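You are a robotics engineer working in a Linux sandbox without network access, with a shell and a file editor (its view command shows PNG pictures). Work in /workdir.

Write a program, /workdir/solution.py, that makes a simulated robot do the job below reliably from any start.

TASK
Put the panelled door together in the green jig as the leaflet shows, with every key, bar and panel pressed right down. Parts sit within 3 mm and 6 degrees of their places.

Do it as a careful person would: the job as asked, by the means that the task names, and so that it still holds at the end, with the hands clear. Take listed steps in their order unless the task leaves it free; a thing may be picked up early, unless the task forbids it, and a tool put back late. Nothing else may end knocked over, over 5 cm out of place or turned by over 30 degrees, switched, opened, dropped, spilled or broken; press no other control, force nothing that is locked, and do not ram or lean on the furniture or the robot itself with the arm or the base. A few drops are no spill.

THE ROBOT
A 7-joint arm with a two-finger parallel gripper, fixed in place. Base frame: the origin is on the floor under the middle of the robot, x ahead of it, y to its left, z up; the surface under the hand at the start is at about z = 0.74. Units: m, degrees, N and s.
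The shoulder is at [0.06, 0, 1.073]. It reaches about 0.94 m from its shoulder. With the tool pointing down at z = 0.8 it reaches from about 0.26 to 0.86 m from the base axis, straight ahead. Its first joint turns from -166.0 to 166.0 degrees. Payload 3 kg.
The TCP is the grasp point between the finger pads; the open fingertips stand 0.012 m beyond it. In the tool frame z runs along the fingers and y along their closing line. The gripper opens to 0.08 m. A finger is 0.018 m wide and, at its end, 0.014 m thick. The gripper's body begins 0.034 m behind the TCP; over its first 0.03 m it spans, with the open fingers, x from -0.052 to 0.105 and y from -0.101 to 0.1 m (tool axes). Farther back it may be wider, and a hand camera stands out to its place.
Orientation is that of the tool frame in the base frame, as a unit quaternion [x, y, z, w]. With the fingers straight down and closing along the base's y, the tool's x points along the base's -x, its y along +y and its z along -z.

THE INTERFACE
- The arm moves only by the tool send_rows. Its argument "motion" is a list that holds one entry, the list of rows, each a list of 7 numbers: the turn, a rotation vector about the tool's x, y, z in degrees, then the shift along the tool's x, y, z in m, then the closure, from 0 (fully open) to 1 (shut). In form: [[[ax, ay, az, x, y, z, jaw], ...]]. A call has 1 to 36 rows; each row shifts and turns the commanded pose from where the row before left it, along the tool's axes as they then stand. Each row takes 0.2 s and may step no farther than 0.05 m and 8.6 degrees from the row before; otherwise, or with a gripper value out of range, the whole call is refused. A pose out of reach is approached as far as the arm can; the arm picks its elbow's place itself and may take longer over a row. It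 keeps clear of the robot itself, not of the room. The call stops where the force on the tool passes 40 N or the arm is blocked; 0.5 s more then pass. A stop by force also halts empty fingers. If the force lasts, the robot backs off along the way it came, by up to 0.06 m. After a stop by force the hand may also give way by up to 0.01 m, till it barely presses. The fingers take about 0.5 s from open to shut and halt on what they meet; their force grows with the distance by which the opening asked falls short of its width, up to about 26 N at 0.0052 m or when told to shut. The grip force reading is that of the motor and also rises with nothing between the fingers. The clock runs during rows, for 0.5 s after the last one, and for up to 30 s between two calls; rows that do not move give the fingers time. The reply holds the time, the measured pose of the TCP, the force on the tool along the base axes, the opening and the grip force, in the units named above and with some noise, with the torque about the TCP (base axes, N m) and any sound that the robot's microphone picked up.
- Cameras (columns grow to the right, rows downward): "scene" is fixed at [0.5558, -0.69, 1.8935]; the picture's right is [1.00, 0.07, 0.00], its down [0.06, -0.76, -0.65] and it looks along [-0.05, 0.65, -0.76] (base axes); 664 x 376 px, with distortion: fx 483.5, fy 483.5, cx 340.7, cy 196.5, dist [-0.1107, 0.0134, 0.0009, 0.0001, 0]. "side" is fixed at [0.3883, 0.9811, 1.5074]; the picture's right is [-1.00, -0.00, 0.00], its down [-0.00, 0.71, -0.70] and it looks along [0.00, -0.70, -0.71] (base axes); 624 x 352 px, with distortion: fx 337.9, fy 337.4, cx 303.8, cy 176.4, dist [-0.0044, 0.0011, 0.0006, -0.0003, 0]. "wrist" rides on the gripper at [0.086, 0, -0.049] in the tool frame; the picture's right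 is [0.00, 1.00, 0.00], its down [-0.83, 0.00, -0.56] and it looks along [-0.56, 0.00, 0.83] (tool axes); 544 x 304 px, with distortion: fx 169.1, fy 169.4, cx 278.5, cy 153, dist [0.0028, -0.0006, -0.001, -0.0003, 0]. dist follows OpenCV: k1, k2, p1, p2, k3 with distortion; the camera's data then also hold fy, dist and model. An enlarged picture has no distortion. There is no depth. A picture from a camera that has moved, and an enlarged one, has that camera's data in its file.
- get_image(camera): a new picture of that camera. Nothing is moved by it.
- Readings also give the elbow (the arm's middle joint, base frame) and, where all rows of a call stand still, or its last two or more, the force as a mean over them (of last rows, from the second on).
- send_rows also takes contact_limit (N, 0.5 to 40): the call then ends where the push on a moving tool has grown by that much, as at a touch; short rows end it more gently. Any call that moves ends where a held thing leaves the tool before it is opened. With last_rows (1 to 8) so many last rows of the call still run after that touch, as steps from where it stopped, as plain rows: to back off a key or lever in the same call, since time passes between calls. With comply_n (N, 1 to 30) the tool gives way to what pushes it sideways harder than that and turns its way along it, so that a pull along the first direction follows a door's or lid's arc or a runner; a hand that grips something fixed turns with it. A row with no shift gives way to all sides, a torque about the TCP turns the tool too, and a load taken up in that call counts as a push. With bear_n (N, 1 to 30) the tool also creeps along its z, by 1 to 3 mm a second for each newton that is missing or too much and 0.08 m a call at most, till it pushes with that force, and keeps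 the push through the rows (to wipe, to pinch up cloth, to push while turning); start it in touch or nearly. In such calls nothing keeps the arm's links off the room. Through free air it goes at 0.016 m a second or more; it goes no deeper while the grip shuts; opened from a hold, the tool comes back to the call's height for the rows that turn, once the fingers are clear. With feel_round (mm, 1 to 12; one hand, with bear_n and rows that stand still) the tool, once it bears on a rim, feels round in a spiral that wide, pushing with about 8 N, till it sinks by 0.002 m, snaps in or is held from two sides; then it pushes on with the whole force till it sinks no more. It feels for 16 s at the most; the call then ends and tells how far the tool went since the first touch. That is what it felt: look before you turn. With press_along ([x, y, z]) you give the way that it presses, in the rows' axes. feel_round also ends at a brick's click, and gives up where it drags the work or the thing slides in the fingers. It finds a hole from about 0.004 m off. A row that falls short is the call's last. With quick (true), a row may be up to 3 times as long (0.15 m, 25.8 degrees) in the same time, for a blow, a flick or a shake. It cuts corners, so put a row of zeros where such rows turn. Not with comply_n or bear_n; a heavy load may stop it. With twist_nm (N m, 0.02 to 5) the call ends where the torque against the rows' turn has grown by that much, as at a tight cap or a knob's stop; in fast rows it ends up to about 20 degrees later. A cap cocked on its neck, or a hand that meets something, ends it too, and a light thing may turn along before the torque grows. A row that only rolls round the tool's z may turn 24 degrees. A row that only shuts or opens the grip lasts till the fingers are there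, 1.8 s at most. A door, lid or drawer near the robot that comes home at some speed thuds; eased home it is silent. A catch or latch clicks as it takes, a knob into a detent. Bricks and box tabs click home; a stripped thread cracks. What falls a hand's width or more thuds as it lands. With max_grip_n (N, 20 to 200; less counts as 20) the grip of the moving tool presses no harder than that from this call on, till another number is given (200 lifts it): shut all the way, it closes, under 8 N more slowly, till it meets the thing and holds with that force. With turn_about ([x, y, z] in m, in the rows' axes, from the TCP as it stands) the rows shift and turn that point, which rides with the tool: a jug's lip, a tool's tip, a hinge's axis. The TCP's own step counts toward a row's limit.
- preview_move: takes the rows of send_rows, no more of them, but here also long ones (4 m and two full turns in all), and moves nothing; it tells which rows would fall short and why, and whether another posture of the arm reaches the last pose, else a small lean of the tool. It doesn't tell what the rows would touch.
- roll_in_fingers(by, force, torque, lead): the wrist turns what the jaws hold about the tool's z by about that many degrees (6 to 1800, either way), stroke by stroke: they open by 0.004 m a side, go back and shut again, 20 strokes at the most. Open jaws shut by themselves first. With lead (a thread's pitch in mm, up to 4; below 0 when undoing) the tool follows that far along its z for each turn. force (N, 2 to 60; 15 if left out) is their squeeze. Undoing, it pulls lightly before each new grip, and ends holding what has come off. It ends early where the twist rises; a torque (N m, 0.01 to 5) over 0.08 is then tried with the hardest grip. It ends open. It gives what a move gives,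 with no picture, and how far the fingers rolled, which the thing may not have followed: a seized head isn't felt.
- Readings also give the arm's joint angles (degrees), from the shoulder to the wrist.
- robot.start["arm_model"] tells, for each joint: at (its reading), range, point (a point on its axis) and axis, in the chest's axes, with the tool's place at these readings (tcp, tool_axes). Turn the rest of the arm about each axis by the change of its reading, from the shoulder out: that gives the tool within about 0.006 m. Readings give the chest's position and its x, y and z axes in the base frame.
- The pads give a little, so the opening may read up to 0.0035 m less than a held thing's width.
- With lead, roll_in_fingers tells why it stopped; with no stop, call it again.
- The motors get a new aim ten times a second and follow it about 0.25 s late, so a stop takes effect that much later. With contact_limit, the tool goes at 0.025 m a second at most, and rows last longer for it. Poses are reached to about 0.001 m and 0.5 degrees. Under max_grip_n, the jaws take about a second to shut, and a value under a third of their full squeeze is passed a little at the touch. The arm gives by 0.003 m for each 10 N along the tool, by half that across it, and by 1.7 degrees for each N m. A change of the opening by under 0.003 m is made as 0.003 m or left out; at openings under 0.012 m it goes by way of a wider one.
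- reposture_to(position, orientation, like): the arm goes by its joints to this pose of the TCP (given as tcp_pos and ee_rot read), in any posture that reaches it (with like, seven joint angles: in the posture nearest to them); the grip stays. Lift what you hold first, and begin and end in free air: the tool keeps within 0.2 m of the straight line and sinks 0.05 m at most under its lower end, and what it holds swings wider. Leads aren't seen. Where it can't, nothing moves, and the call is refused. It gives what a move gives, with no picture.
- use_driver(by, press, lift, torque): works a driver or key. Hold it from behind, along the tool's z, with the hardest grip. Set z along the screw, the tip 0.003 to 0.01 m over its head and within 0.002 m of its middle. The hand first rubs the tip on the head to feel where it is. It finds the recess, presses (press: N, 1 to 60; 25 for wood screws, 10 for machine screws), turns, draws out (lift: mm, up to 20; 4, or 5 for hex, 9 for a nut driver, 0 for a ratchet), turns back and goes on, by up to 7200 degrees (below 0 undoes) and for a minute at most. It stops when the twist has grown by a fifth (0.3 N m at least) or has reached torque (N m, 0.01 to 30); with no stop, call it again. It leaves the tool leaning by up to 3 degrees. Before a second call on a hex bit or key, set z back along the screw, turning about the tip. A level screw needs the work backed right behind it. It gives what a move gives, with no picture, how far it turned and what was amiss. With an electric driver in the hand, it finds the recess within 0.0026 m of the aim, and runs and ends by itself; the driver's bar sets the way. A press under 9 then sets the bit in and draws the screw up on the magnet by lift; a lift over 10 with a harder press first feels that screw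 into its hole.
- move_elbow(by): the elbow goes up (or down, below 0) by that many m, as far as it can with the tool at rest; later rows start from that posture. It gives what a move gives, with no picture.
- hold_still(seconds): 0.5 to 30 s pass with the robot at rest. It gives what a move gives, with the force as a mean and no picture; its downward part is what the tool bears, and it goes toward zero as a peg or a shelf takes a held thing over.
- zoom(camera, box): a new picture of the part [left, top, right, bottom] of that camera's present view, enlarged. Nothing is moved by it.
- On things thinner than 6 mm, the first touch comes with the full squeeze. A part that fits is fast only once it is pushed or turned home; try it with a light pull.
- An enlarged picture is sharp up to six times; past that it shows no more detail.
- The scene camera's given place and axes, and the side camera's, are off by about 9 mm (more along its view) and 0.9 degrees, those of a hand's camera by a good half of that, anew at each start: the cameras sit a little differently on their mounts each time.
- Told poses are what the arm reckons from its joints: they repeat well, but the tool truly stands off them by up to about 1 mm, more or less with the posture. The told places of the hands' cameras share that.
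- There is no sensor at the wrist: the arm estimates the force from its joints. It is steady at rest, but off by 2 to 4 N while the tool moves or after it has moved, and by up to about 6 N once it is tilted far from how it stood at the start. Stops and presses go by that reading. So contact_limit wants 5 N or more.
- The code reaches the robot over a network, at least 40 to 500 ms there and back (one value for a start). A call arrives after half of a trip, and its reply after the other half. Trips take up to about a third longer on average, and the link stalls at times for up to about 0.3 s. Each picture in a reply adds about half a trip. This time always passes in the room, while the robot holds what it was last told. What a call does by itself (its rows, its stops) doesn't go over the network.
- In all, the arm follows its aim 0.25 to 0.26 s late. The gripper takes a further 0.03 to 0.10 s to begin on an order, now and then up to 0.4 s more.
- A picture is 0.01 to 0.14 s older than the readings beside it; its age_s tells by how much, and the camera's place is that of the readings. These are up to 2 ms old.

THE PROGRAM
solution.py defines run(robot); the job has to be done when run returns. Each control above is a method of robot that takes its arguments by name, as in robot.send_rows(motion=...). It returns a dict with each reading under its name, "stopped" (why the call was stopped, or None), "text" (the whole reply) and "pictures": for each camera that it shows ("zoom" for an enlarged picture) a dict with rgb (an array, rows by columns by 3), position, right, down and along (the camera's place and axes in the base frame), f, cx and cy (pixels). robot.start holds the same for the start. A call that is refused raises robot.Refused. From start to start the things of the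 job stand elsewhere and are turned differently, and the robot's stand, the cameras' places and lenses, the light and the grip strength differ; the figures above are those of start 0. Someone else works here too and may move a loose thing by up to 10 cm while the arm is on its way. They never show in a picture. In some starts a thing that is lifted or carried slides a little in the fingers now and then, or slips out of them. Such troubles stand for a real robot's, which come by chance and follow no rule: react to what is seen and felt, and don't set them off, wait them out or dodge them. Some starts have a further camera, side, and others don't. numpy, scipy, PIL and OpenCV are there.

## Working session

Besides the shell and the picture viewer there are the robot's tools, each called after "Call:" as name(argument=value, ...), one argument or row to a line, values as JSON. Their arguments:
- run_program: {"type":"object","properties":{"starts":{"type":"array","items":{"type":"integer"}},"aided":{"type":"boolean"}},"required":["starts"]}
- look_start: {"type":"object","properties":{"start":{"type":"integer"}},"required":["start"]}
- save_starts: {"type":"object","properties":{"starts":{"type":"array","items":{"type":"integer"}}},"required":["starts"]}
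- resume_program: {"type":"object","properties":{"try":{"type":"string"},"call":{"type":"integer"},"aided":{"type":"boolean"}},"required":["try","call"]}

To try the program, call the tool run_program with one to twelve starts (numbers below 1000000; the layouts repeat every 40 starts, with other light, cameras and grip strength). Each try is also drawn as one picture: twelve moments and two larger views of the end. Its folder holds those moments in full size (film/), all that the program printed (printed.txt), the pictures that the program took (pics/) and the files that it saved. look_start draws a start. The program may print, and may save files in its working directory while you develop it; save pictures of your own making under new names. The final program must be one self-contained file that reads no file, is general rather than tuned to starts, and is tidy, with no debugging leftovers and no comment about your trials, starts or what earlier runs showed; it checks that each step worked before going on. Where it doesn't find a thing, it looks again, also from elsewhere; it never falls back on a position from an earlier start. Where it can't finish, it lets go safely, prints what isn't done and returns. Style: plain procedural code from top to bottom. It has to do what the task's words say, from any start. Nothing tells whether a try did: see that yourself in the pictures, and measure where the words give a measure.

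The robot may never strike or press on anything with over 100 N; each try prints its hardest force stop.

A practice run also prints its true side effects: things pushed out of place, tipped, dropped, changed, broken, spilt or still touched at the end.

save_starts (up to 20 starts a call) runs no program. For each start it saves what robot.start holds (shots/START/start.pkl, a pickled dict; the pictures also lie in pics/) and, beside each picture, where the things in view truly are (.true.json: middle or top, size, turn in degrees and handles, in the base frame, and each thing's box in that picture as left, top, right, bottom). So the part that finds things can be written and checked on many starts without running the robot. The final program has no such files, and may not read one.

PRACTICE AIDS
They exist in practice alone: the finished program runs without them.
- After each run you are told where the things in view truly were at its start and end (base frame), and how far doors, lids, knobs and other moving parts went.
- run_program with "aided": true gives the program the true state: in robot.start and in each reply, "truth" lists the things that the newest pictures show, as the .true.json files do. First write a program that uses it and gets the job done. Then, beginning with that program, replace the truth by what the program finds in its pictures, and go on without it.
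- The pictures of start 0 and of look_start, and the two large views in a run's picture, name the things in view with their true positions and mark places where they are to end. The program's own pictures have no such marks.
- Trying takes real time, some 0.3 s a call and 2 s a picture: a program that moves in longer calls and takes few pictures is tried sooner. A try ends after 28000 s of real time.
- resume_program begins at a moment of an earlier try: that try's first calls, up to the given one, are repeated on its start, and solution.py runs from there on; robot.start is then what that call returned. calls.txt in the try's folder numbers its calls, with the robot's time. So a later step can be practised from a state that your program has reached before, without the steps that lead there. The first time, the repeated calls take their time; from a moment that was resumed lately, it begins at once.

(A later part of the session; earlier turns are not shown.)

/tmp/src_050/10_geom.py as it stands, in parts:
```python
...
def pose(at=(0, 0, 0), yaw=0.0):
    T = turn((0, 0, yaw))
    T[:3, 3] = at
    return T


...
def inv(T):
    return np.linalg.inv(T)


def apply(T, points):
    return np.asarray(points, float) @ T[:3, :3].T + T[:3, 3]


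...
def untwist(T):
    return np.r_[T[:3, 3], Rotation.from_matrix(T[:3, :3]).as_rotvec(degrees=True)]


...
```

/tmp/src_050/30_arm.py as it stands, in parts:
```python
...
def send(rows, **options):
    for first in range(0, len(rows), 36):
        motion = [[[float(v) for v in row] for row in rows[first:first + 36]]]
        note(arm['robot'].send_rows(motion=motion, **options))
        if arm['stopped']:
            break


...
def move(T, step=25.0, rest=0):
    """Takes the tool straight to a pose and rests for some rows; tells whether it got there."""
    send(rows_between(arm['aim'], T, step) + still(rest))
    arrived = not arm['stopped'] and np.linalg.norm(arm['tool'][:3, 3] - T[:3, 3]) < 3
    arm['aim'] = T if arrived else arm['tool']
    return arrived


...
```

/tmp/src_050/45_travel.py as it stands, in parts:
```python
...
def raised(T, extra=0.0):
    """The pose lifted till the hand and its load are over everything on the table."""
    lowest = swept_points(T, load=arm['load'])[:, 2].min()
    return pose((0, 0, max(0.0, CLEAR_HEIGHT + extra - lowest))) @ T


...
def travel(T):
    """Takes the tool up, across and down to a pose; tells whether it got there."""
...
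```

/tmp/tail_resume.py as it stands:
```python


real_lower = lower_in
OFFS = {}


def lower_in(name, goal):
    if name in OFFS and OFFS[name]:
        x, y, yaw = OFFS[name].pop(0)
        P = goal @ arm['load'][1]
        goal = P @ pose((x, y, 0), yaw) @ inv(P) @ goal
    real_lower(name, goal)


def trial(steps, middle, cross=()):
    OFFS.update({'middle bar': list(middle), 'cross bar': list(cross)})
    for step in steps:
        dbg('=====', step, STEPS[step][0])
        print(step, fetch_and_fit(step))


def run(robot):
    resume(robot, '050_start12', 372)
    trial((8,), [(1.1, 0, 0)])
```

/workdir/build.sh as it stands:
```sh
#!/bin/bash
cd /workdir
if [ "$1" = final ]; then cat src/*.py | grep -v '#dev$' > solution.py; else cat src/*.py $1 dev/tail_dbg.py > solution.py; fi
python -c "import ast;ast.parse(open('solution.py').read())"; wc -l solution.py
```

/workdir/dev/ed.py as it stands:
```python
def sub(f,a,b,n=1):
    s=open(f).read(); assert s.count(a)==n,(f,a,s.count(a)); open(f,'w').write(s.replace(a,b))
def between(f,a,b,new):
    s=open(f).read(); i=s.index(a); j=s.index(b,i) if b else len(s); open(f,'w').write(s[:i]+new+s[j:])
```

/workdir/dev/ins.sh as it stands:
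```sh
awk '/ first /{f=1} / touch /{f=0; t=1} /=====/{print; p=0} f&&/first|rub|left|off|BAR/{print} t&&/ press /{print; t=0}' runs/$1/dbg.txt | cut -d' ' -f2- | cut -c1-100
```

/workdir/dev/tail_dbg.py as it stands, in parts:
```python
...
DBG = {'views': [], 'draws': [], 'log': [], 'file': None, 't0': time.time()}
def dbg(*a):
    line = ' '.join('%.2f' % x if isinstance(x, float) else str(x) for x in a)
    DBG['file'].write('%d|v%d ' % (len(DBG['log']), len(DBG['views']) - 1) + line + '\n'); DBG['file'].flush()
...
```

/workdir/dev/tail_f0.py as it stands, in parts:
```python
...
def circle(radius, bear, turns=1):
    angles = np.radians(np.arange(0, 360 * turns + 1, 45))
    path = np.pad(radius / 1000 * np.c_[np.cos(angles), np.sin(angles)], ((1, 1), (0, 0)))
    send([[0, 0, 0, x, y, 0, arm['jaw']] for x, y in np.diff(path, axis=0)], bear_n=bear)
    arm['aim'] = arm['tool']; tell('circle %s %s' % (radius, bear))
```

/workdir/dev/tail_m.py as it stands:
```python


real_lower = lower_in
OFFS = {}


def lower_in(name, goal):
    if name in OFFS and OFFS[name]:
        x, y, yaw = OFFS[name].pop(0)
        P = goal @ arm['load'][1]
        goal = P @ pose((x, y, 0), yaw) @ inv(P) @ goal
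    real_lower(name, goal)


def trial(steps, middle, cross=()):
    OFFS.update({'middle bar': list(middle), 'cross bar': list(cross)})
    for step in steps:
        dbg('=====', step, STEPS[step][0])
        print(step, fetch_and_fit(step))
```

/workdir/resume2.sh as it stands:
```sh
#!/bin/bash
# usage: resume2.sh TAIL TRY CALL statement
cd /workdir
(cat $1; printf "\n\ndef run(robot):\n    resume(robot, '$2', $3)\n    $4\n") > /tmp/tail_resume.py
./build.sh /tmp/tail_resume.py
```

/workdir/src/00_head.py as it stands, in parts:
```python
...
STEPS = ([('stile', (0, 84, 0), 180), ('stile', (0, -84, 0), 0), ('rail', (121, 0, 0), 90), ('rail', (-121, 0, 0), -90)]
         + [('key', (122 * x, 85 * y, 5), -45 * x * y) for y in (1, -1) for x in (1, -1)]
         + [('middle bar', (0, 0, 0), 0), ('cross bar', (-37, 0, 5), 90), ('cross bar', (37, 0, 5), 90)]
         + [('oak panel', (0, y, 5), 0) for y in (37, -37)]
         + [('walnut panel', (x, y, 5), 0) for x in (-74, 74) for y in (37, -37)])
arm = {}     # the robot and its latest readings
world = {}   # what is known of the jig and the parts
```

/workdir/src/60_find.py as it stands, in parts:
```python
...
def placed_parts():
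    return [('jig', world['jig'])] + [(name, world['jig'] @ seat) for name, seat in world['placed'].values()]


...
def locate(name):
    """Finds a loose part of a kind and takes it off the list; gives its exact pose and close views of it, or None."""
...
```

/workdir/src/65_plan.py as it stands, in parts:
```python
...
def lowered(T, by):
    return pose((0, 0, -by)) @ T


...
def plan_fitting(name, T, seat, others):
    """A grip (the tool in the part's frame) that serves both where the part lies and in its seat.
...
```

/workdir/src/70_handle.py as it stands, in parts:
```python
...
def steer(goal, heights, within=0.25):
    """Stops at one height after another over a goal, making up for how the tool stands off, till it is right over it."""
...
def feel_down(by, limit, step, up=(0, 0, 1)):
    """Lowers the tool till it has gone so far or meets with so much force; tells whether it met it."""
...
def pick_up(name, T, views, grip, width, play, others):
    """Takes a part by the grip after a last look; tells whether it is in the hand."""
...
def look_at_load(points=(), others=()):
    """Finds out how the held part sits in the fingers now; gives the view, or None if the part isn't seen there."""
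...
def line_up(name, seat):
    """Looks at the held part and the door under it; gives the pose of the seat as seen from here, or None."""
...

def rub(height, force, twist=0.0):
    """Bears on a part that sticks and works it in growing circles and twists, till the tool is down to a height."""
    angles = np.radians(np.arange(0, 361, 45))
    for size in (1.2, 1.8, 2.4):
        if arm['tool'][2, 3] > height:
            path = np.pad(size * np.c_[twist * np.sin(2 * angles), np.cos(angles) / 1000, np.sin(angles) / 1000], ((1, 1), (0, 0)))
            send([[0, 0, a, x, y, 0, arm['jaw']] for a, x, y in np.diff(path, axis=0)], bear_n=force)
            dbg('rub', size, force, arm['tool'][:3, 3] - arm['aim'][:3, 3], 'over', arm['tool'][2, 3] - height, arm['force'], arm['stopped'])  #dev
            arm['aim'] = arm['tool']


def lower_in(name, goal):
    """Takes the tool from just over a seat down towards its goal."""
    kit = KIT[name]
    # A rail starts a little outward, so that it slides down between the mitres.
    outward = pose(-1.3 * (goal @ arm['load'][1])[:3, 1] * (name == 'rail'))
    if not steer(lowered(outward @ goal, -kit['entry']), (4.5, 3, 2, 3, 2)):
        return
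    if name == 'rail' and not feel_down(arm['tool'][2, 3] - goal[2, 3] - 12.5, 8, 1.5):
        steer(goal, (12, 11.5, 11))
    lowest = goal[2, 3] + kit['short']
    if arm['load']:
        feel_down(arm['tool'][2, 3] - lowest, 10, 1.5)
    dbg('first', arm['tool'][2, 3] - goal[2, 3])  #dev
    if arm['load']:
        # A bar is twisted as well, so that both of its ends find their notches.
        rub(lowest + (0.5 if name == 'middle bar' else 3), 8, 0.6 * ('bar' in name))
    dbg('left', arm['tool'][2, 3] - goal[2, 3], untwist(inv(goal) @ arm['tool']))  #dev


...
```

```bash
cd /workdir && python - <<'E'
exec(open('dev/ed.py').read())
between('src/70_handle.py','def rub(','def lower_in(','''def circle(size, twist):
    """Rows that take the tool round a small circle, while it twists to and fro by some degrees for each mm of that."""
    angles = np.radians(np.arange(0, 361, 45))
    path = np.pad(size * np.c_[twist * np.sin(2 * angles), np.cos(angles) / 1000, np.sin(angles) / 1000], ((1, 1), (0, 0)))
    return [[0, 0, a, x, y, 0, arm['jaw']] for a, x, y in np.diff(path, axis=0)]


def rub(height, force, twist):
    """Bears on a part that sticks and works it in growing circles, till the tool is down to a height."""
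    for size in (1.2, 1.8, 2.4):
        if arm['tool'][2, 3] > height:
            send(circle(size, twist), bear_n=force)
            dbg('rub', size, force, arm['tool'][:3, 3] - arm['aim'][:3, 3], 'over', arm['tool'][2, 3] - height, arm['force'], arm['stopped'])  #dev
            arm['aim'] = arm['tool']


''')
sub('src/70_handle.py','''        # A bar is twisted as well, so that both of its ends find their notches.
        rub(lowest + (0.5 if name == 'middle bar' else 3), 8, 0.6 * ('bar' in name))
''','''        rub(lowest + 3, 8, 0.6 * ('bar' in name))
''')
sub('src/70_handle.py','''    lowest = goal[2, 3] + kit['short']
''','''    # The middle bar is worked about in the mouths of its notches, so that both ends are in before either sticks.
    if name == 'middle bar' and not feel_down(arm['aim'][2, 3] - goal[2, 3] - 11.7, 10, 1.5):
        dbg('first wiggle', arm['tool'][2, 3] - goal[2, 3])  #dev
        send(circle(1.0, 0.5) + circle(1.5, 0.5) + circle(2.0, 0.3))
        dbg('first wiggled', untwist(inv(goal) @ arm['tool']))  #dev
    lowest = goal[2, 3] + kit['short']
''')
E
./resume2.sh dev/tail_m.py 050_start12 372 "trial((8,), [(1.1, 0, 0)])"
```

```text
1729 solution.py
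```

Call:
resume_program(
  try="050_start12",
  call=372,
  aided=true,
)

```text
start 12: the program ran to its end; ended at 604 s after 47 calls; force stops 0; side effects: none; picture: runs/055_start12/film.png
truly, at the start (base frame, m): long mitred stile middle [0.16, 0.539, 0.757], turned 44.0 degrees; short mitred rail middle [0.285, 0.471, 0.757], turned 44.0 degrees; short cross bar middle [0.626, 0.025, 0.754], turned 45.0 degrees; long mitred stile middle [0.208, 0.49, 0.757], turned 44.0 degrees; short mitred rail middle [0.333, 0.423, 0.757], turned 44.0 degrees; short cross bar middle [0.654, -0.003, 0.754], turned 45.0 degrees; long middle bar middle [0.609, 0.07, 0.757], turned 45.0 degrees; walnut panel middle [0.66, -0.15, 0.758], turned -45.0 degrees; walnut panel middle [0.766, -0.044, 0.758], turned -45.0 degrees; oak panel middle [0.713, -0.097, 0.758], turned -45.0 degrees; oak panel middle [0.779, 0.073, 0.758], turned -45.0 degrees; walnut panel middle [0.819, 0.009, 0.758], turned -45.0 degrees; walnut panel middle [0.602, -0.107, 0.758], turned -45.0 degrees; butterfly key middle [0.16, 0.339, 0.76], turned -56.0 degrees; butterfly key middle [0.199, 0.299, 0.76], turned -48.0 degrees; butterfly key middle [0.192, 0.371, 0.76], turned -40.0 degrees
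truly, at the end (base frame, m): long mitred stile middle [0.404, 0.206, 0.763], turned -45.0 degrees; short mitred rail middle [0.378, 0.352, 0.763], turned -135.0 degrees; short cross bar middle [0.626, 0.025, 0.754], turned 45.0 degrees; long mitred stile middle [0.523, 0.326, 0.763], turned 135.0 degrees; short mitred rail middle [0.549, 0.18, 0.763], turned 45.0 degrees; short cross bar middle [0.654, -0.003, 0.754], turned 45.0 degrees; long middle bar middle [0.462, 0.267, 0.769], turned 135.0 degrees; walnut panel middle [0.66, -0.15, 0.758], turned -45.0 degrees; walnut panel middle [0.766, -0.044, 0.758], turned -45.0 degrees; oak panel middle [0.713, -0.097, 0.758], turned -45.0 degrees; oak panel middle [0.779, 0.073, 0.758], turned -45.0 degrees; walnut panel middle [0.819, 0.009, 0.758], turned -45.0 degrees; walnut panel middle [0.602, -0.107, 0.758], turned -45.0 degrees; butterfly key middle [0.317, 0.292, 0.771], turned -90.0 degrees; butterfly key middle [0.437, 0.412, 0.771], turned 1.0 degrees; butterfly key middle [0.489, 0.12, 0.771], turned 0.0 degrees
8 False
real 83 s; cpu 7 s; MB 207 calls 47 placed 8
```

```bash
cd /workdir && bash dev/ins.sh 055_start12; ./resume2.sh dev/tail_m.py 050_start12 372 "trial((8,), [(-1.2, -0.5, -0.5)])"
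```

```text
===== 8 middle bar
first wiggle 12.15
BAR M (9, 13) send_rows
first wiggled [  0.48   0.63 -11.26  -0.08  -0.1   -0.41]
first 11.05
left 11.05 [  0.13   0.13 -11.05   0.04  -0.4   -0.27]
off [ 0.86  1.38 12.22]
press 7.48
1729 solution.py
```

Call:
resume_program(
  try="050_start12",
  call=372,
  aided=true,
)

```text
start 12: the program ran to its end; ended at 617 s after 62 calls; force stops 0; side effects: none; picture: runs/056_start12/film.png
truly, at the start (base frame, m): long mitred stile middle [0.16, 0.539, 0.757], turned 44.0 degrees; short mitred rail middle [0.285, 0.471, 0.757], turned 44.0 degrees; short cross bar middle [0.626, 0.025, 0.754], turned 45.0 degrees; long mitred stile middle [0.208, 0.49, 0.757], turned 44.0 degrees; short mitred rail middle [0.333, 0.423, 0.757], turned 44.0 degrees; short cross bar middle [0.654, -0.003, 0.754], turned 45.0 degrees; long middle bar middle [0.609, 0.07, 0.757], turned 45.0 degrees; walnut panel middle [0.66, -0.15, 0.758], turned -45.0 degrees; walnut panel middle [0.766, -0.044, 0.758], turned -45.0 degrees; oak panel middle [0.713, -0.097, 0.758], turned -45.0 degrees; oak panel middle [0.779, 0.073, 0.758], turned -45.0 degrees; walnut panel middle [0.819, 0.009, 0.758], turned -45.0 degrees; walnut panel middle [0.602, -0.107, 0.758], turned -45.0 degrees; butterfly key middle [0.16, 0.339, 0.76], turned -56.0 degrees; butterfly key middle [0.199, 0.299, 0.76], turned -48.0 degrees; butterfly key middle [0.192, 0.371, 0.76], turned -40.0 degrees
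truly, at the end (base frame, m): long mitred stile middle [0.404, 0.206, 0.763], turned -45.0 degrees; short mitred rail middle [0.379, 0.352, 0.763], turned -135.0 degrees; short cross bar middle [0.626, 0.025, 0.754], turned 45.0 degrees; long mitred stile middle [0.523, 0.325, 0.763], turned 135.0 degrees; short mitred rail middle [0.55, 0.18, 0.763], turned 45.0 degrees; short cross bar middle [0.654, -0.003, 0.754], turned 45.0 degrees; long middle bar middle [0.464, 0.266, 0.763], turned 135.0 degrees; walnut panel middle [0.66, -0.15, 0.758], turned -45.0 degrees; walnut panel middle [0.766, -0.044, 0.758], turned -45.0 degrees; oak panel middle [0.713, -0.097, 0.758], turned -45.0 degrees; oak panel middle [0.779, 0.073, 0.758], turned -45.0 degrees; walnut panel middle [0.819, 0.009, 0.758], turned -45.0 degrees; walnut panel middle [0.602, -0.107, 0.758], turned -45.0 degrees; butterfly key middle [0.318, 0.292, 0.771], turned -90.0 degrees; butterfly key middle [0.438, 0.413, 0.771], turned 1.0 degrees; butterfly key middle [0.49, 0.119, 0.771], turned 0.0 degrees
8 True
real 102 s; cpu 7 s; MB 202 calls 62 placed 9
```

```bash
cd /workdir && bash dev/ins.sh 056_start12
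```

```text
===== 8 middle bar
first wiggle 11.97
BAR M (10, 13) send_rows
first wiggled [  0.27  -0.2  -11.77  -0.11  -0.31   0.29]
BAR M (8, 13) send_rows
first 10.87
left 10.87 [ -0.22  -0.27 -10.87  -0.02  -0.1    0.18]
off [ 2.01  0.94 12.01]
press 0.08
press -0.40
press -0.10
```

```bash
cd /workdir && cat > dev/tail_m2.py <<'E'


def ends(tag, name, seat, goal):
    target = line_up(name, seat)
    P = inv(target) @ DBG['views'][-1]['tool'] @ arm['load'][1]
    print(tag, 'tool', untwist(inv(goal) @ arm['tool']), 'A', apply(P, (112, 0, 0)), 'B', apply(P, (-112, 0, 0)),
          'door', untwist(inv(world['jig'] @ seat) @ target)[[0, 1, 5]], DBG.get('M'), arm['force'])


def trial(offset, moves):
    name, seat = 'middle bar', pose(*STEPS[8][1:])
    T, views = locate(name); others = placed_parts() + world['loose']
    grip, width, play, S = plan_fitting(name, T, seat, others)
    pick_up(name, T, views, grip, width, play, others)
    target = world['jig'] @ S
    travel(raised(target @ inv(arm['load'][1]))); look_at_load()
    move(lowered(target @ inv(arm['load'][1]), -19), 5, 2)
    target = line_up(name, S)
    held = arm['load'][1]
    goal = target @ inv(held)
    at = lambda x, y, z, yaw: target @ pose((x + offset[0], y + offset[1], z), yaw + offset[2]) @ inv(held)
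    steer(at(0, 0, 13, 0), (4.5, 3, 2, 3, 2))
    ends('hover', name, S, goal)
    bias = arm['aim'] @ inv(at(0, 0, 15, 0))
    for m in moves:
        move(bias @ at(*m), 1.5, 2)
        ends(m, name, S, goal)
E
./resume2.sh dev/tail_m2.py 050_start12 372 "trial((1.1, 0, 0), [(0, 0, 13, 0), (0, 0, 12, 0), (0, 1, 12, 0), (0, -1, 12, 0), (0, 0, 12, 0), (-1, 0, 12, 0), (-2, 0, 12, 0), (-3, 0, 12, 0), (-3, 1, 12, 0), (-3, -1, 12, 0), (-3, 2, 12, 0), (-3, -2, 12, 0), (-1, 0, 12, 0), (-1, 0, 9, 0)])"
```

```text
1737 solution.py
```

Call:
resume_program(
  try="050_start12",
  call=372,
  aided=true,
)

```text
start 12: the program ran to its end; ended at 583 s after 51 calls; force stops 0; side effects: pd spine is still touched; picture: runs/057_start12/film.png
truly, at the start (base frame, m): long mitred stile middle [0.16, 0.539, 0.757], turned 44.0 degrees; short mitred rail middle [0.285, 0.471, 0.757], turned 44.0 degrees; short cross bar middle [0.626, 0.025, 0.754], turned 45.0 degrees; long mitred stile middle [0.208, 0.49, 0.757], turned 44.0 degrees; short mitred rail middle [0.333, 0.423, 0.757], turned 44.0 degrees; short cross bar middle [0.654, -0.003, 0.754], turned 45.0 degrees; long middle bar middle [0.609, 0.07, 0.757], turned 45.0 degrees; walnut panel middle [0.66, -0.15, 0.758], turned -45.0 degrees; walnut panel middle [0.766, -0.044, 0.758], turned -45.0 degrees; oak panel middle [0.713, -0.097, 0.758], turned -45.0 degrees; oak panel middle [0.779, 0.073, 0.758], turned -45.0 degrees; walnut panel middle [0.819, 0.009, 0.758], turned -45.0 degrees; walnut panel middle [0.602, -0.107, 0.758], turned -45.0 degrees; butterfly key middle [0.16, 0.339, 0.76], turned -56.0 degrees; butterfly key middle [0.199, 0.299, 0.76], turned -48.0 degrees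; butterfly key middle [0.192, 0.371, 0.76], turned -40.0 degrees
truly, at the end (base frame, m): long mitred stile middle [0.404, 0.206, 0.763], turned -45.0 degrees; short mitred rail middle [0.378, 0.352, 0.763], turned -135.0 degrees; short cross bar middle [0.626, 0.025, 0.754], turned 45.0 degrees; long mitred stile middle [0.523, 0.325, 0.763], turned 135.0 degrees; short mitred rail middle [0.549, 0.181, 0.763], turned 45.0 degrees; short cross bar middle [0.654, -0.003, 0.754], turned 45.0 degrees; long middle bar middle [0.464, 0.267, 0.774], turned 135.0 degrees; walnut panel middle [0.66, -0.15, 0.758], turned -45.0 degrees; walnut panel middle [0.766, -0.044, 0.758], turned -45.0 degrees; oak panel middle [0.713, -0.097, 0.758], turned -45.0 degrees; oak panel middle [0.779, 0.073, 0.758], turned -45.0 degrees; walnut panel middle [0.819, 0.009, 0.758], turned -45.0 degrees; walnut panel middle [0.602, -0.107, 0.758], turned -45.0 degrees; butterfly key middle [0.317, 0.292, 0.771], turned -90.0 degrees; butterfly key middle [0.438, 0.413, 0.771], turned 1.0 degrees; butterfly key middle [0.49, 0.12, 0.771], turned 0.0 degrees
 0.13] A [113.25  -0.88  15.55] B [-110.75   -0.33   15.76] door [ 0.62 -0.06  0.03] (15, 16) [-0.7  0.5  0.3]
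(0, 0, 13, 0) tool [ -1.16  -0.25 -14.29   0.13  -0.09   0.13] A [113.21  -0.92  13.99] B [-110.79   -0.35   14.25] door [ 0.59 -0.11  0.02] (13, 15) [-0.5  0.4  0.5]
(0, 0, 12, 0) tool [ -1.29  -0.39 -12.98   0.02  -0.05   0.13] A [113.21  -0.92  12.96] B [-110.79   -0.38   13.11] door [ 0.54 -0.3   0.02] (12, 14) [-0.9  0.6  0. ]
(0, 1, 12, 0) tool [ -0.72   0.74 -12.79   0.02  -0.05   0.13] A [112.86  -0.11  12.75] B [-111.14    0.5    12.98] door [ 0.57 -0.17  0.02] (12, 13) [-0.9  1.   0.7]
(0, -1, 12, 0) tool [ -0.8   -0.61 -12.99   0.02  -0.05   0.13] A [112.74  -1.46  12.59] B [-111.26   -0.83   12.91] door [ 0.58 -0.31  0.02] (12, 13) [-1.5  0.6  0.5]
(0, 0, 12, 0) tool [ -0.8   -0.61 -12.99   0.02  -0.05   0.13] A [112.74  -1.5   12.62] B [-111.26   -0.83   12.89] door [ 0.58 -0.29  0.02] (12, 13) [-1.4  0.6  0.5]
(-1, 0, 12, 0) tool [ -0.08   0.1  -12.59   0.13  -0.09   0.13] A [112.16  -0.74  12.64] B [-111.84   -0.24   12.83] door [ 0.59 -0.2   0.02] (12, 13) [-1.2  1.1  0.4]
(-2, 0, 12, 0) tool [  1.26   0.02 -12.7    0.13  -0.09   0.13] A [110.6   -0.62  12.45] B [-113.4    -0.08   12.79] door [ 0.41 -0.09  0.01] (12, 13) [-0.8  1.   0.3]
(-3, 0, 12, 0) tool [  1.75  -0.34 -12.8    0.02  -0.05   0.13] A [110.31  -1.31  12.55] B [-113.69   -0.73   12.7 ] door [ 0.53 -0.19  0.02] (12, 13) [-2.1  2.   0.9]
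(-3, 1, 12, 0) tool [  1.69   1.15 -12.61   0.13  -0.09   0.13] A [110.29   0.29  12.54] B [-113.71    0.8    12.69] door [ 0.53 -0.19  0.02] (12, 13) [-1.4  1.6  0.7]
(-3, -1, 12, 0) tool [  1.68  -0.97 -12.6    0.02  -0.05   0.13] A [110.27  -1.46  12.45] B [-113.73   -0.76   12.62] door [ 0.45 -0.22  0.02] (11, 13) [-1.4  1.2  1.2]
(-3, 2, 12, 0) tool [  1.76   1.64 -12.51   0.17   0.01  -0.08] A [110.17   1.22  12.48] B [-113.83    0.98   12.7 ] door [ 0.44 -0.21  0.02] (12, 13) [-1.7  2.9  1.2]
(-3, -2, 12, 0) tool [  1.68  -1.54 -12.5    0.02  -0.05   0.28] A [110.11  -2.94  12.49] B [-113.88   -1.01   12.51] door [0.35 0.02 0.01] (11, 13) [-2.3 -0.3  1.3]
(-1, 0, 12, 0) tool [  0.34  -0.33 -12.6    0.17   0.01   0.13] A [111.61  -1.29  12.4 ] B [-112.39   -0.39   12.61] door [ 0.37 -0.14  0.01] (12, 13) [0.9 0.3 1.3]
(-1, 0, 9, 0) tool [  0.13  -0.26 -11.29   0.14  -0.35  -0.08] A [111.71  -0.78  11.84] B [-112.29   -0.76   10.68] door [ 0.54 -0.07  0.01] (10, 12) [-1.  -0.5  5.5]
real 85 s; cpu 15 s; MB 224 calls 51 placed 8
```

```bash
cd /workdir && wc -l src/*.py && cat src/00_head.py && cat src/70_handle.py
```

```text
   49 src/00_head.py
  162 src/10_geom.py
   41 src/20_models.py
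  134 src/30_arm.py
  235 src/40_vision.py
   74 src/45_travel.py
  113 src/50_jig.py
  257 src/60_find.py
  162 src/65_plan.py
  339 src/70_handle.py
   82 src/90_run.py
 1648 total
"""Puts the panelled door together in the green jig.

Lengths are in mm and angles in degrees. Poses are 4 x 4 matrices in the base frame.
A part's frame lies in the middle of its underside, x along its length.
The jig's frame lies in the middle of its green face, x along it and y away from the robot.
"""
import itertools

import cv2
import numpy as np
from scipy.optimize import least_squares, linprog
from scipy.spatial import cKDTree
from scipy.spatial.transform import Rotation

TABLE_HEIGHT, MAT_HEIGHT, JIG_HEIGHT = 740, 748, 754   # first guesses; the pictures refine them

CLEAR_HEIGHT = 792                                       # over everything that lies on the table

# symmetry: the turn after which a part looks the same; tint: weights on log red, green and blue that bring out
# its wood; face: the height of its widest face; glimpse: the least agreement of edges and contrast of colour in a
# wide view; sure: the least agreement in close views; grips: x, y and heading of the hand on it; tips: how high
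# over its underside the fingertips go; width: between the fingers; entry: how far it sinks into its seat; short:
# how far short of that it is let go; push: how hard it is then pressed down, in N,
# after a first light press, which is all that a panel's narrow ledges bear.
MAPLE, OAK, WALNUT = (1, 0, 0), (0.3, 1, -1), (3, -3, 0)
MEMBER = dict(count=2, symmetry=360, tint=MAPLE, face=18, glimpse=(0.45, 0.2), sure=0.55, tips=7, width=36, short=-1, push=22)
BAR = dict(symmetry=180, tint=MAPLE, glimpse=(0.25, 0.25), sure=0.5, width=12, entry=13, short=9, push=22)
PANEL = dict(symmetry=90, face=4, glimpse=(0.45, 0.4), sure=0.45, grips=[(0, 0, 0), (0, 0, 90)], tips=12.5, width=34, entry=13,
             short=4, push=8)
KIT = {'stile': dict(MEMBER, entry=9.5, grips=[(x, -2, 0) for x in (0, 14, -14, 60, -60)]),
       'rail': dict(MEMBER, entry=18, grips=[(x, -2, 0) for x in (15, -15, 35, -35)]),
       'key': dict(count=4, symmetry=180, tint=WALNUT, face=14, glimpse=(0, 0.4), sure=0.5, grips=[(0, 0, 90)], tips=14.5,
                   width=24, entry=13, short=-1, push=22),
       'middle bar': dict(BAR, count=1, face=17, tips=7, rolls=(0, 107, -107, 180), grips=[(x, 0, 0) for x in (0, 15, -15, 60, -60)]),
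       'cross bar': dict(BAR, count=2, face=12, tips=2.5, rolls=(0, 30, 60, 90), grips=[(x, 0, 0) for x in (19, -19, 40, -40)]),
       'oak panel': dict(PANEL, count=2, tint=OAK),
       'walnut panel': dict(PANEL, count=4, tint=WALNUT)}

# The leaflet's steps: each part with its place and heading in the jig.
STEPS = ([('stile', (0, 84, 0), 180), ('stile', (0, -84, 0), 0), ('rail', (121, 0, 0), 90), ('rail', (-121, 0, 0), -90)]
         + [('key', (122 * x, 85 * y, 5), -45 * x * y) for y in (1, -1) for x in (1, -1)]
         + [('middle bar', (0, 0, 0), 0), ('cross bar', (-37, 0, 5), 90), ('cross bar', (37, 0, 5), 90)]
         + [('oak panel', (0, y, 5), 0) for y in (37, -37)]
         + [('walnut panel', (x, y, 5), 0) for x in (-74, 74) for y in (37, -37)])

arm = {}     # the robot and its latest readings
world = {}   # what is known of the jig and the parts




# ---------------------------------------------------------------- picking up and putting down

def steer(goal, heights, within=0.25):
    """Stops at one height after another over a goal, making up for how the tool stands off, till it is right over it."""
    bias = np.zeros(4)
    for count, height in enumerate(heights):
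        spot = lowered(goal, -height)
        if not move(pose(spot[:3, 3] + bias[:3], bias[3]) @ pose(-spot[:3, 3]) @ spot, 5, 2):
            return False
        error = np.r_[(arm['tool'] - spot)[:2, 3], 0, yaw_of(arm['tool'] @ inv(spot))]
        dbg('steer', error)  #dev
        if count and np.abs(error).max() < within:
            break
        bias -= 0.7 * error
    return True


def feel_down(by, limit, step, up=(0, 0, 1)):
    """Lowers the tool till it has gone so far or meets with so much force; tells whether it met it."""
    T = pose(-by * np.array(up)) @ arm['aim']
    send(rows_between(arm['aim'], T, step), contact_limit=limit)
    arm['aim'] = arm['tool'] if arm['stopped'] else T
    dbg('feel', by, 'short', arm['tool'][2, 3] - T[2, 3], arm['force'], str(arm['stopped'])[:40])  #dev
    return bool(arm['stopped'])


def pick_up(name, T, views, grip, width, play, others):
    """Takes a part by the grip after a last look; tells whether it is in the hand."""
    up = approach(T @ grip)
    fingertips = min(apply(S, model['corners'][0])[:, 2].min() for model, S in fingers_at(T @ grip, width))
    rise = corners_of(name, T)[:, 2].max() - fingertips + 8 if name in ('key', 'oak panel', 'walnut panel') else 19
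    jaws(width + 30)
    if not travel(raised(pose(rise * up) @ T @ grip)):
        return False
    view = take('wrist', box_of(name, T, 8), 5)
    T, _ = fit(views + [view], name, T, (1, 1, 1, 2, 2, 2), bodies_of(others))
    agreed = agreement([view], name, T, bodies_of(others))
    if agreed < 0.35:
        T = search([view], name, T, (3, 3, 0, 0, 0, 0), bodies_of(others), view['eye'])
        T, agreed = fit([view], name, T, (1, 1, 1, 1, 1, 1), bodies_of(others))
    dbg('last look', T[:3, 3], lean_of(T), agreed); dbg_draw(view, [(name, T)])  #dev
    if agreed < 0.25:
        return False
    flat = np.abs(box_of(name, levelled(name, T)) - box_of(name, T)).max() < 1
    T = levelled(name, T) if flat else T
    arm['jaw'] = 1 - (width + play) / 80
    if not steer(pose((rise - 4) * up) @ T @ grip, (3, 0)):
        return False
    feel_down(rise - 4, 8, 3, up)
    if arm['tool'][2, 3] < (T @ grip)[2, 3] + 6.5:
        jaws(0)
    dbg('grip', arm['opening'], untwist(inv(T @ grip) @ arm['tool']), arm['force'])  #dev
    if arm['jaw'] < 1 or not -3.5 < arm['opening'] - width < max(1.5, play - 8):
        let_go(width + play)
        world['wary'] += 6
        return False
    world['wary'] = 0
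    held = inv(arm['tool']) @ T
    arm['load'] = (name, levelled(name, pose((0, (inv(grip) - held)[1, 3], 0)) @ held, axis=1))
    arm['width'] = width
    if flat and upright(T) and abs(T[2, 3] - MAT_HEIGHT) < 3:
        world['spots'].append(T[:3, 3])
    return True


def let_go(opening):
    if arm['load']:
        unload()
    jaws(opening)
    move(pose(15 * approach(arm['aim'])) @ arm['aim'], 5)


def look_at_load(points=(), others=()):
    """Finds out how the held part sits in the fingers now; gives the view, or None if the part isn't seen there."""
    if not arm['load']:
        return None
    name, held = arm['load']
    view = take('wrist', np.vstack([box_of(name, arm['tool'] @ held, 9), *points]), 5)
    T, tool, others = view['tool'] @ held, view['tool'], bodies_of(others)
    fits = []
    for spread, sigma in (((0, 0, 0, 0, 0, 0), (0.5, 0.5, 0.4, 0.5, 0.7, 0.7)), ((0, 0, 9, 0, 12, 0), (0.5, 0.5, 5, 0.5, 5, 0.7)),
                          ((7, 0, 9, 0, 12, 0), (5, 1, 5, 1, 5, 1))):
        fits.append(fit([view], name, search([view], name, T, spread, others, tool), sigma, others, tool, T))
    # One view tells little about distance, so a freer fit has to be clearly better.
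    found, agreed = fits[np.argmax([agreed for _, agreed in fits] - np.array([0, 0.12, 0.33]))]
    dbg('load', np.array([f[1] for f in fits]), untwist(inv(tool) @ found @ inv(held))); dbg_draw(view, [(name, found)])  #dev
    if agreed < 0.2:
        return None
    arm['load'] = (name, inv(tool) @ found)
    return view


def put_down(S):
    """Sets the held part down in a pose, by feel."""
    goal = S @ inv(arm['load'][1])
    if travel(raised(goal)) and arm['load']:
        look_at_load()
        name, held = arm['load']
        goal = lowered(goal, corners_of(name, goal @ held)[:, 2].min() - corners_of(name, S)[:, 2].min())
        if not feel_down(arm['aim'][2, 3] - goal[2, 3] - 5, 8, 5):
            feel_down(6.5, 6, 1.2)
        let_go(arm['width'] + 14)


def touch(spot, headings, spread):
    """Feels down with the fingertips, so far apart, towards a spot; gives the tool's pose at that spot, or None."""
    top = next((hand(spot + (0, 0, 12), h) for h in headings if can_stand(hand(spot + (0, 0, 12), h), spread, [])), None)
    if top is None or not travel(raised(top, 6)):
        return None
    jaws(spread)
    if arm['opening'] > spread + 2:
        let_go(min(arm['opening'] + 10, 80))
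        return None
    if not feel_down(arm['tool'][2, 3] - top[2, 3] - 3, 7, 2):
        feel_down(9, 6, 0.7)
    dbg('touch', arm['tool'][2, 3] - top[2, 3])  #dev
    return top


def slide(name, T, way):
    """Slides a part along the table with the fingertips on its top; tells whether they got to it."""
    spot = np.r_[centre_of(name, T)[:2], corners_of(name, T)[:, 2].max()]
    top = touch(spot, across(T), 80 * (world['models'][name]['high'][0] > 60))
    if top is not None:
        send(still(2) + rows_between(arm['aim'], pose(way) @ arm['aim'], 3), bear_n=6)
        dbg('slid', way, arm['tool'][:3, 3] - top[:3, 3], arm['force'], arm['stopped'])  #dev
        arm['aim'] = arm['tool']
        move(raised(arm['aim'], 6), 10)
    return top is not None


def roll(path):
    """Feels for a bar's upper edge at the start of a path and follows the path from there."""
    jaws(40)
    if travel(raised(path[0])) and steer(path[0], (8, 5, 3)):
        feel_down(6, 5, 0.7)
        if abs(arm['tool'][2, 3] - path[0][2, 3]) < 2.5:
            send([row for start, end in zip(path, path[1:]) for row in rows_between(start, end, 2)])
            arm['aim'] = arm['tool']
        dbg('rolled', arm['tool'][:3, 3] - path[-1][:3, 3], arm['stopped'])  #dev
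    move(raised(arm['aim']), 10)


def put_aside(others):
    """Frees the hand: the held part goes to a free spot, or else straight down."""
    name, held = arm['load']
    for S in resting_places(name, levelled(name, arm['tool'] @ held), others):
        if can_stand(S @ inv(held), arm['width'] + 14, others):
            put_down(S)
            break
    if arm['load']:
        feel_down(120, 7, 2.5)
        let_go(arm['width'] + 8)


# ---------------------------------------------------------------- putting in

def roomiest(name, seat):
    """The pose near a seat that leaves a part the most room to its neighbours as they really sit."""
    if name in ('stile', 'rail'):
        return seat
    points = world['models'][name]['points']
    points = points[points[:, 2] < 6] + (0, 0, 2.5)
    points = points[np.min([distance(m, apply(inv(S) @ seat, points)) for m, S in bodies_of(world['placed'].values())], 0) < 2]

    def squeeze(x):
        moved = apply(seat @ pose((x[0], x[1], 0), x[2]), points)
        gaps = np.min([distance(m, apply(inv(S), moved)) for m, S in bodies_of(world['placed'].values())], 0)
        return np.r_[np.exp(-gaps), 0.3 * x]

    x = least_squares(squeeze, np.zeros(3), bounds=(-1, 1)).x
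    dbg('roomiest', x)  #dev
    return seat @ pose((x[0], x[1], 0), x[2])


def line_up(name, seat):
    """Looks at the held part and the door under it; gives the pose of the seat as seen from here, or None."""
    target = world['jig'] @ seat
    view = look_at_load(box_of(name, target, 15), placed_parts())
    if view is None:
        return None
    load = bodies_of([(name, view['tool'] @ arm['load'][1])])
    C = best_motion([view], placed_parts(), target, (4, 4, 0, 0, 0, 0), load, 1.5)
    door = [(part, C @ T) for part, T in placed_parts()]
    C = correction([view], door, target, (0.3, 0.3, 0.2, 0.03, 0.03, 0.06), load, reaches=(4, 3, 2)) @ C
    dbg('door', untwist(inv(target) @ C @ target)); dbg_draw(view, [(name, load[0][1])] + [(n, C @ S) for n, S in placed_parts()])  #dev
    return C @ target


def circle(size, twist):
    """Rows that take the tool round a small circle, while it twists to and fro by some degrees for each mm of that."""
    angles = np.radians(np.arange(0, 361, 45))
    path = np.pad(size * np.c_[twist * np.sin(2 * angles), np.cos(angles) / 1000, np.sin(angles) / 1000], ((1, 1), (0, 0)))
    return [[0, 0, a, x, y, 0, arm['jaw']] for a, x, y in np.diff(path, axis=0)]


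def rub(height, force, twist):
    """Bears on a part that sticks and works it in growing circles, till the tool is down to a height."""
    for size in (1.2, 1.8, 2.4):
        if arm['tool'][2, 3] > height:
            send(circle(size, twist), bear_n=force)
            dbg('rub', size, force, arm['tool'][:3, 3] - arm['aim'][:3, 3], 'over', arm['tool'][2, 3] - height, arm['force'], arm['stopped'])  #dev
            arm['aim'] = arm['tool']


def lower_in(name, goal):
    """Takes the tool from just over a seat down towards its goal."""
    kit = KIT[name]
    # A rail starts a little outward, so that it slides down between the mitres.
    outward = pose(-1.3 * (goal @ arm['load'][1])[:3, 1] * (name == 'rail'))
    if not steer(lowered(outward @ goal, -kit['entry']), (4.5, 3, 2, 3, 2)):
        return
    if name == 'rail' and not feel_down(arm['tool'][2, 3] - goal[2, 3] - 12.5, 8, 1.5):
        steer(goal, (12, 11.5, 11))
    # The middle bar is worked about in the mouths of its notches, so that both ends are in before either sticks.
    if name == 'middle bar' and not feel_down(arm['aim'][2, 3] - goal[2, 3] - 11.7, 10, 1.5):
        dbg('first wiggle', arm['tool'][2, 3] - goal[2, 3])  #dev
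        send(circle(1.0, 0.5) + circle(1.5, 0.5) + circle(2.0, 0.3))
        dbg('first wiggled', untwist(inv(goal) @ arm['tool']))  #dev
    lowest = goal[2, 3] + kit['short']
    if arm['load']:
        feel_down(arm['tool'][2, 3] - lowest, 10, 1.5)
    dbg('first', arm['tool'][2, 3] - goal[2, 3])  #dev
    if arm['load']:
        rub(lowest + 3, 8, 0.6 * ('bar' in name))
    dbg('left', arm['tool'][2, 3] - goal[2, 3], untwist(inv(goal) @ arm['tool']))  #dev


def entered(name, T, S):
    """Whether a part is far enough in its seat to be pressed home.

    For a bar, lying on its notches will do: it grips at once, and would lift the frame if it were drawn out."""
    off = box_of(name, T) - box_of(name, S)
    dbg('off', np.abs(off).max(0))  #dev
    sunk = KIT[name]['entry'] - off[:, 2]
    return np.abs(off[::2, :2]).max() < 3 and (sunk.max() > -2.5 if 'bar' in name else sunk.min() > 4.5)


def put_in(name, seat):
    """Lowers the held part into its seat and lets go of it there; tells whether it went in."""
    kit = KIT[name]
    for _ in range(3):
        roomy = roomiest(name, seat)
        target = world['jig'] @ roomy
        if not arm['load'] or not travel(raised(target @ inv(arm['load'][1]))) or not look_at_load():
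            return False
        if not move(lowered(target @ inv(arm['load'][1]), -kit['entry'] - 6), 5, 2):
            return False
        target = line_up(name, roomy)
        if target is None:
            return False
        lower_in(name, target @ inv(arm['load'][1]))
        view = look_at_load(box_of(name, target, 5), placed_parts())
        if not arm['load']:
            return False
        if entered(name, (view or arm)['tool'] @ arm['load'][1], target):
            # The fingers open over the frame; within a panel's cell they would wedge and lift it.
            for _ in range(3 * ('panel' in name)):
                over = arm['tool'][2, 3] - world['jig'][2, 3] - 33.5
                if over < -0.8:
                    move(lowered(arm['aim'], over), 2, 1)
            let_go(kit['width'] + 12)
            return True
        move(lowered(arm['aim'], -kit['entry'] - 4), 4)
        check_door()
    return False


def press_at(spot, headings, spread, push, slack):
    """Works the fingertips, so far apart, down to within some slack of a spot; gives how high over it they stay."""
    top = touch(spot, headings, spread)
    if top is None:
        return np.inf
    spot = top[:3, 3]
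    # The force grows in stages, so that a tight part slides in rather than snaps.
    for force in range(8, push + 1, 7):
        if push > 8:
            send(still(3), bear_n=force)
        dbg('bear', force, arm['tool'][2, 3] - spot[2], arm['force'], arm['stopped'])  #dev
        rub(spot[2] + slack, force, spread / 40)
    proud = arm['tool'][2, 3] - spot[2]
    if push > 8:
        send(still(3), bear_n=4)
    arm['aim'] = arm['tool']
    move(raised(top, 10), 10)
    dbg('press', proud)  #dev
    return proud


def press(name, seat):
    """Presses a part down in its seat; tells whether it sits right down."""
    T, kit = world['jig'] @ seat, KIT[name]
    if 'bar' in name:
        spread, headings = 80, across(T)
    else:
        spread, headings = 0, np.r_[yaw_of(arm['aim'] @ turn((0, 180, 0))), bearing_of(T[:3, 3]) + np.array([0, 90, -90, 180])]
    # Heights by touch differ a little from those by sight, alike for all parts.
    usual = np.median(world['touches']) if world['touches'] else 0.4
    end, _, top = world['models'][name]['high']
    proud = press_at(apply(T, (0, 0, top + usual)), headings, spread, kit['push'], 1.2)
    if not -3.5 < proud < 2:
        return False
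    world['touches'].append(usual + proud)
    # A tight bar can roll the frame up instead of going home, so it is pressed again with one fingertip holding the frame flat.
    holds = (end - 26, 26 - end) if 'bar' in name else ()
    return all([press_at(apply(T, (x, 0, top + usual + proud)), headings, spread, kit['push'] + 7, 0.3) < 0.8 for x in holds])


def check_door():
    """Looks at the door and notes where the jig, which may slide, and the parts in it stand now.

    Gives the steps whose stile, rail or bar doesn't look as it should."""
    J = world['jig']
    view = view_of(J[:3, 3], box_of('jig', J, 8), itertools.product((230, 270), yaw_of(J) + np.array([90, -90]), (8, 18)))
    if view is None:
        return []
    load = bodies_of([(arm['load'][0], view['tool'] @ arm['load'][1])] if arm['load'] else [])
    for spread in ((5, 5, 0, 0, 0, 1.5), (30, 30, 0, 0, 0, 8)):
        T = search([view], 'jig', J, spread, bodies_of(placed_parts()[1:]) + load, step=1.5)
        parts = bodies_of((name, T @ seat) for name, seat in world['placed'].values())
        T, agreed = fit([view], 'jig', T, (3, 3, 0.01, 0.001, 0.001, 1), parts + load, reaches=(3, 2))
        dbg('jig', agreed, untwist(inv(J) @ T)[[0, 1, 5]])  #dev
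        if agreed > (0.4 if load else 0.6):
            world['jig'] = T
            break
    doubtful = []
    seen = []  #dev
    for step, (name, seat) in world['placed'].items():
        others = bodies_of([('jig', world['jig'])] + [(n, world['jig'] @ S) for n, S in world['placed'].values() if S is not seat])
        drawn = pose(STEPS[step][1], 45 * round(yaw_of(seat) / 45))
        T, agreed = fit([view], name, world['jig'] @ drawn, (0.5, 0.5, 0.01, 0.01, 0.01, 0.5), others + load, reaches=(3, 2))
        world['placed'][step] = (name, inv(world['jig']) @ T if agreed > 0.3 else drawn)
        if KIT[name]['tint'] == MAPLE and agreed < 0.45:
            doubtful.append(step)
        seen.append(agreed)  #dev
    dbg('parts', np.array(seen), doubtful); dbg_draw(view, placed_parts())  #dev
    return doubtful
```

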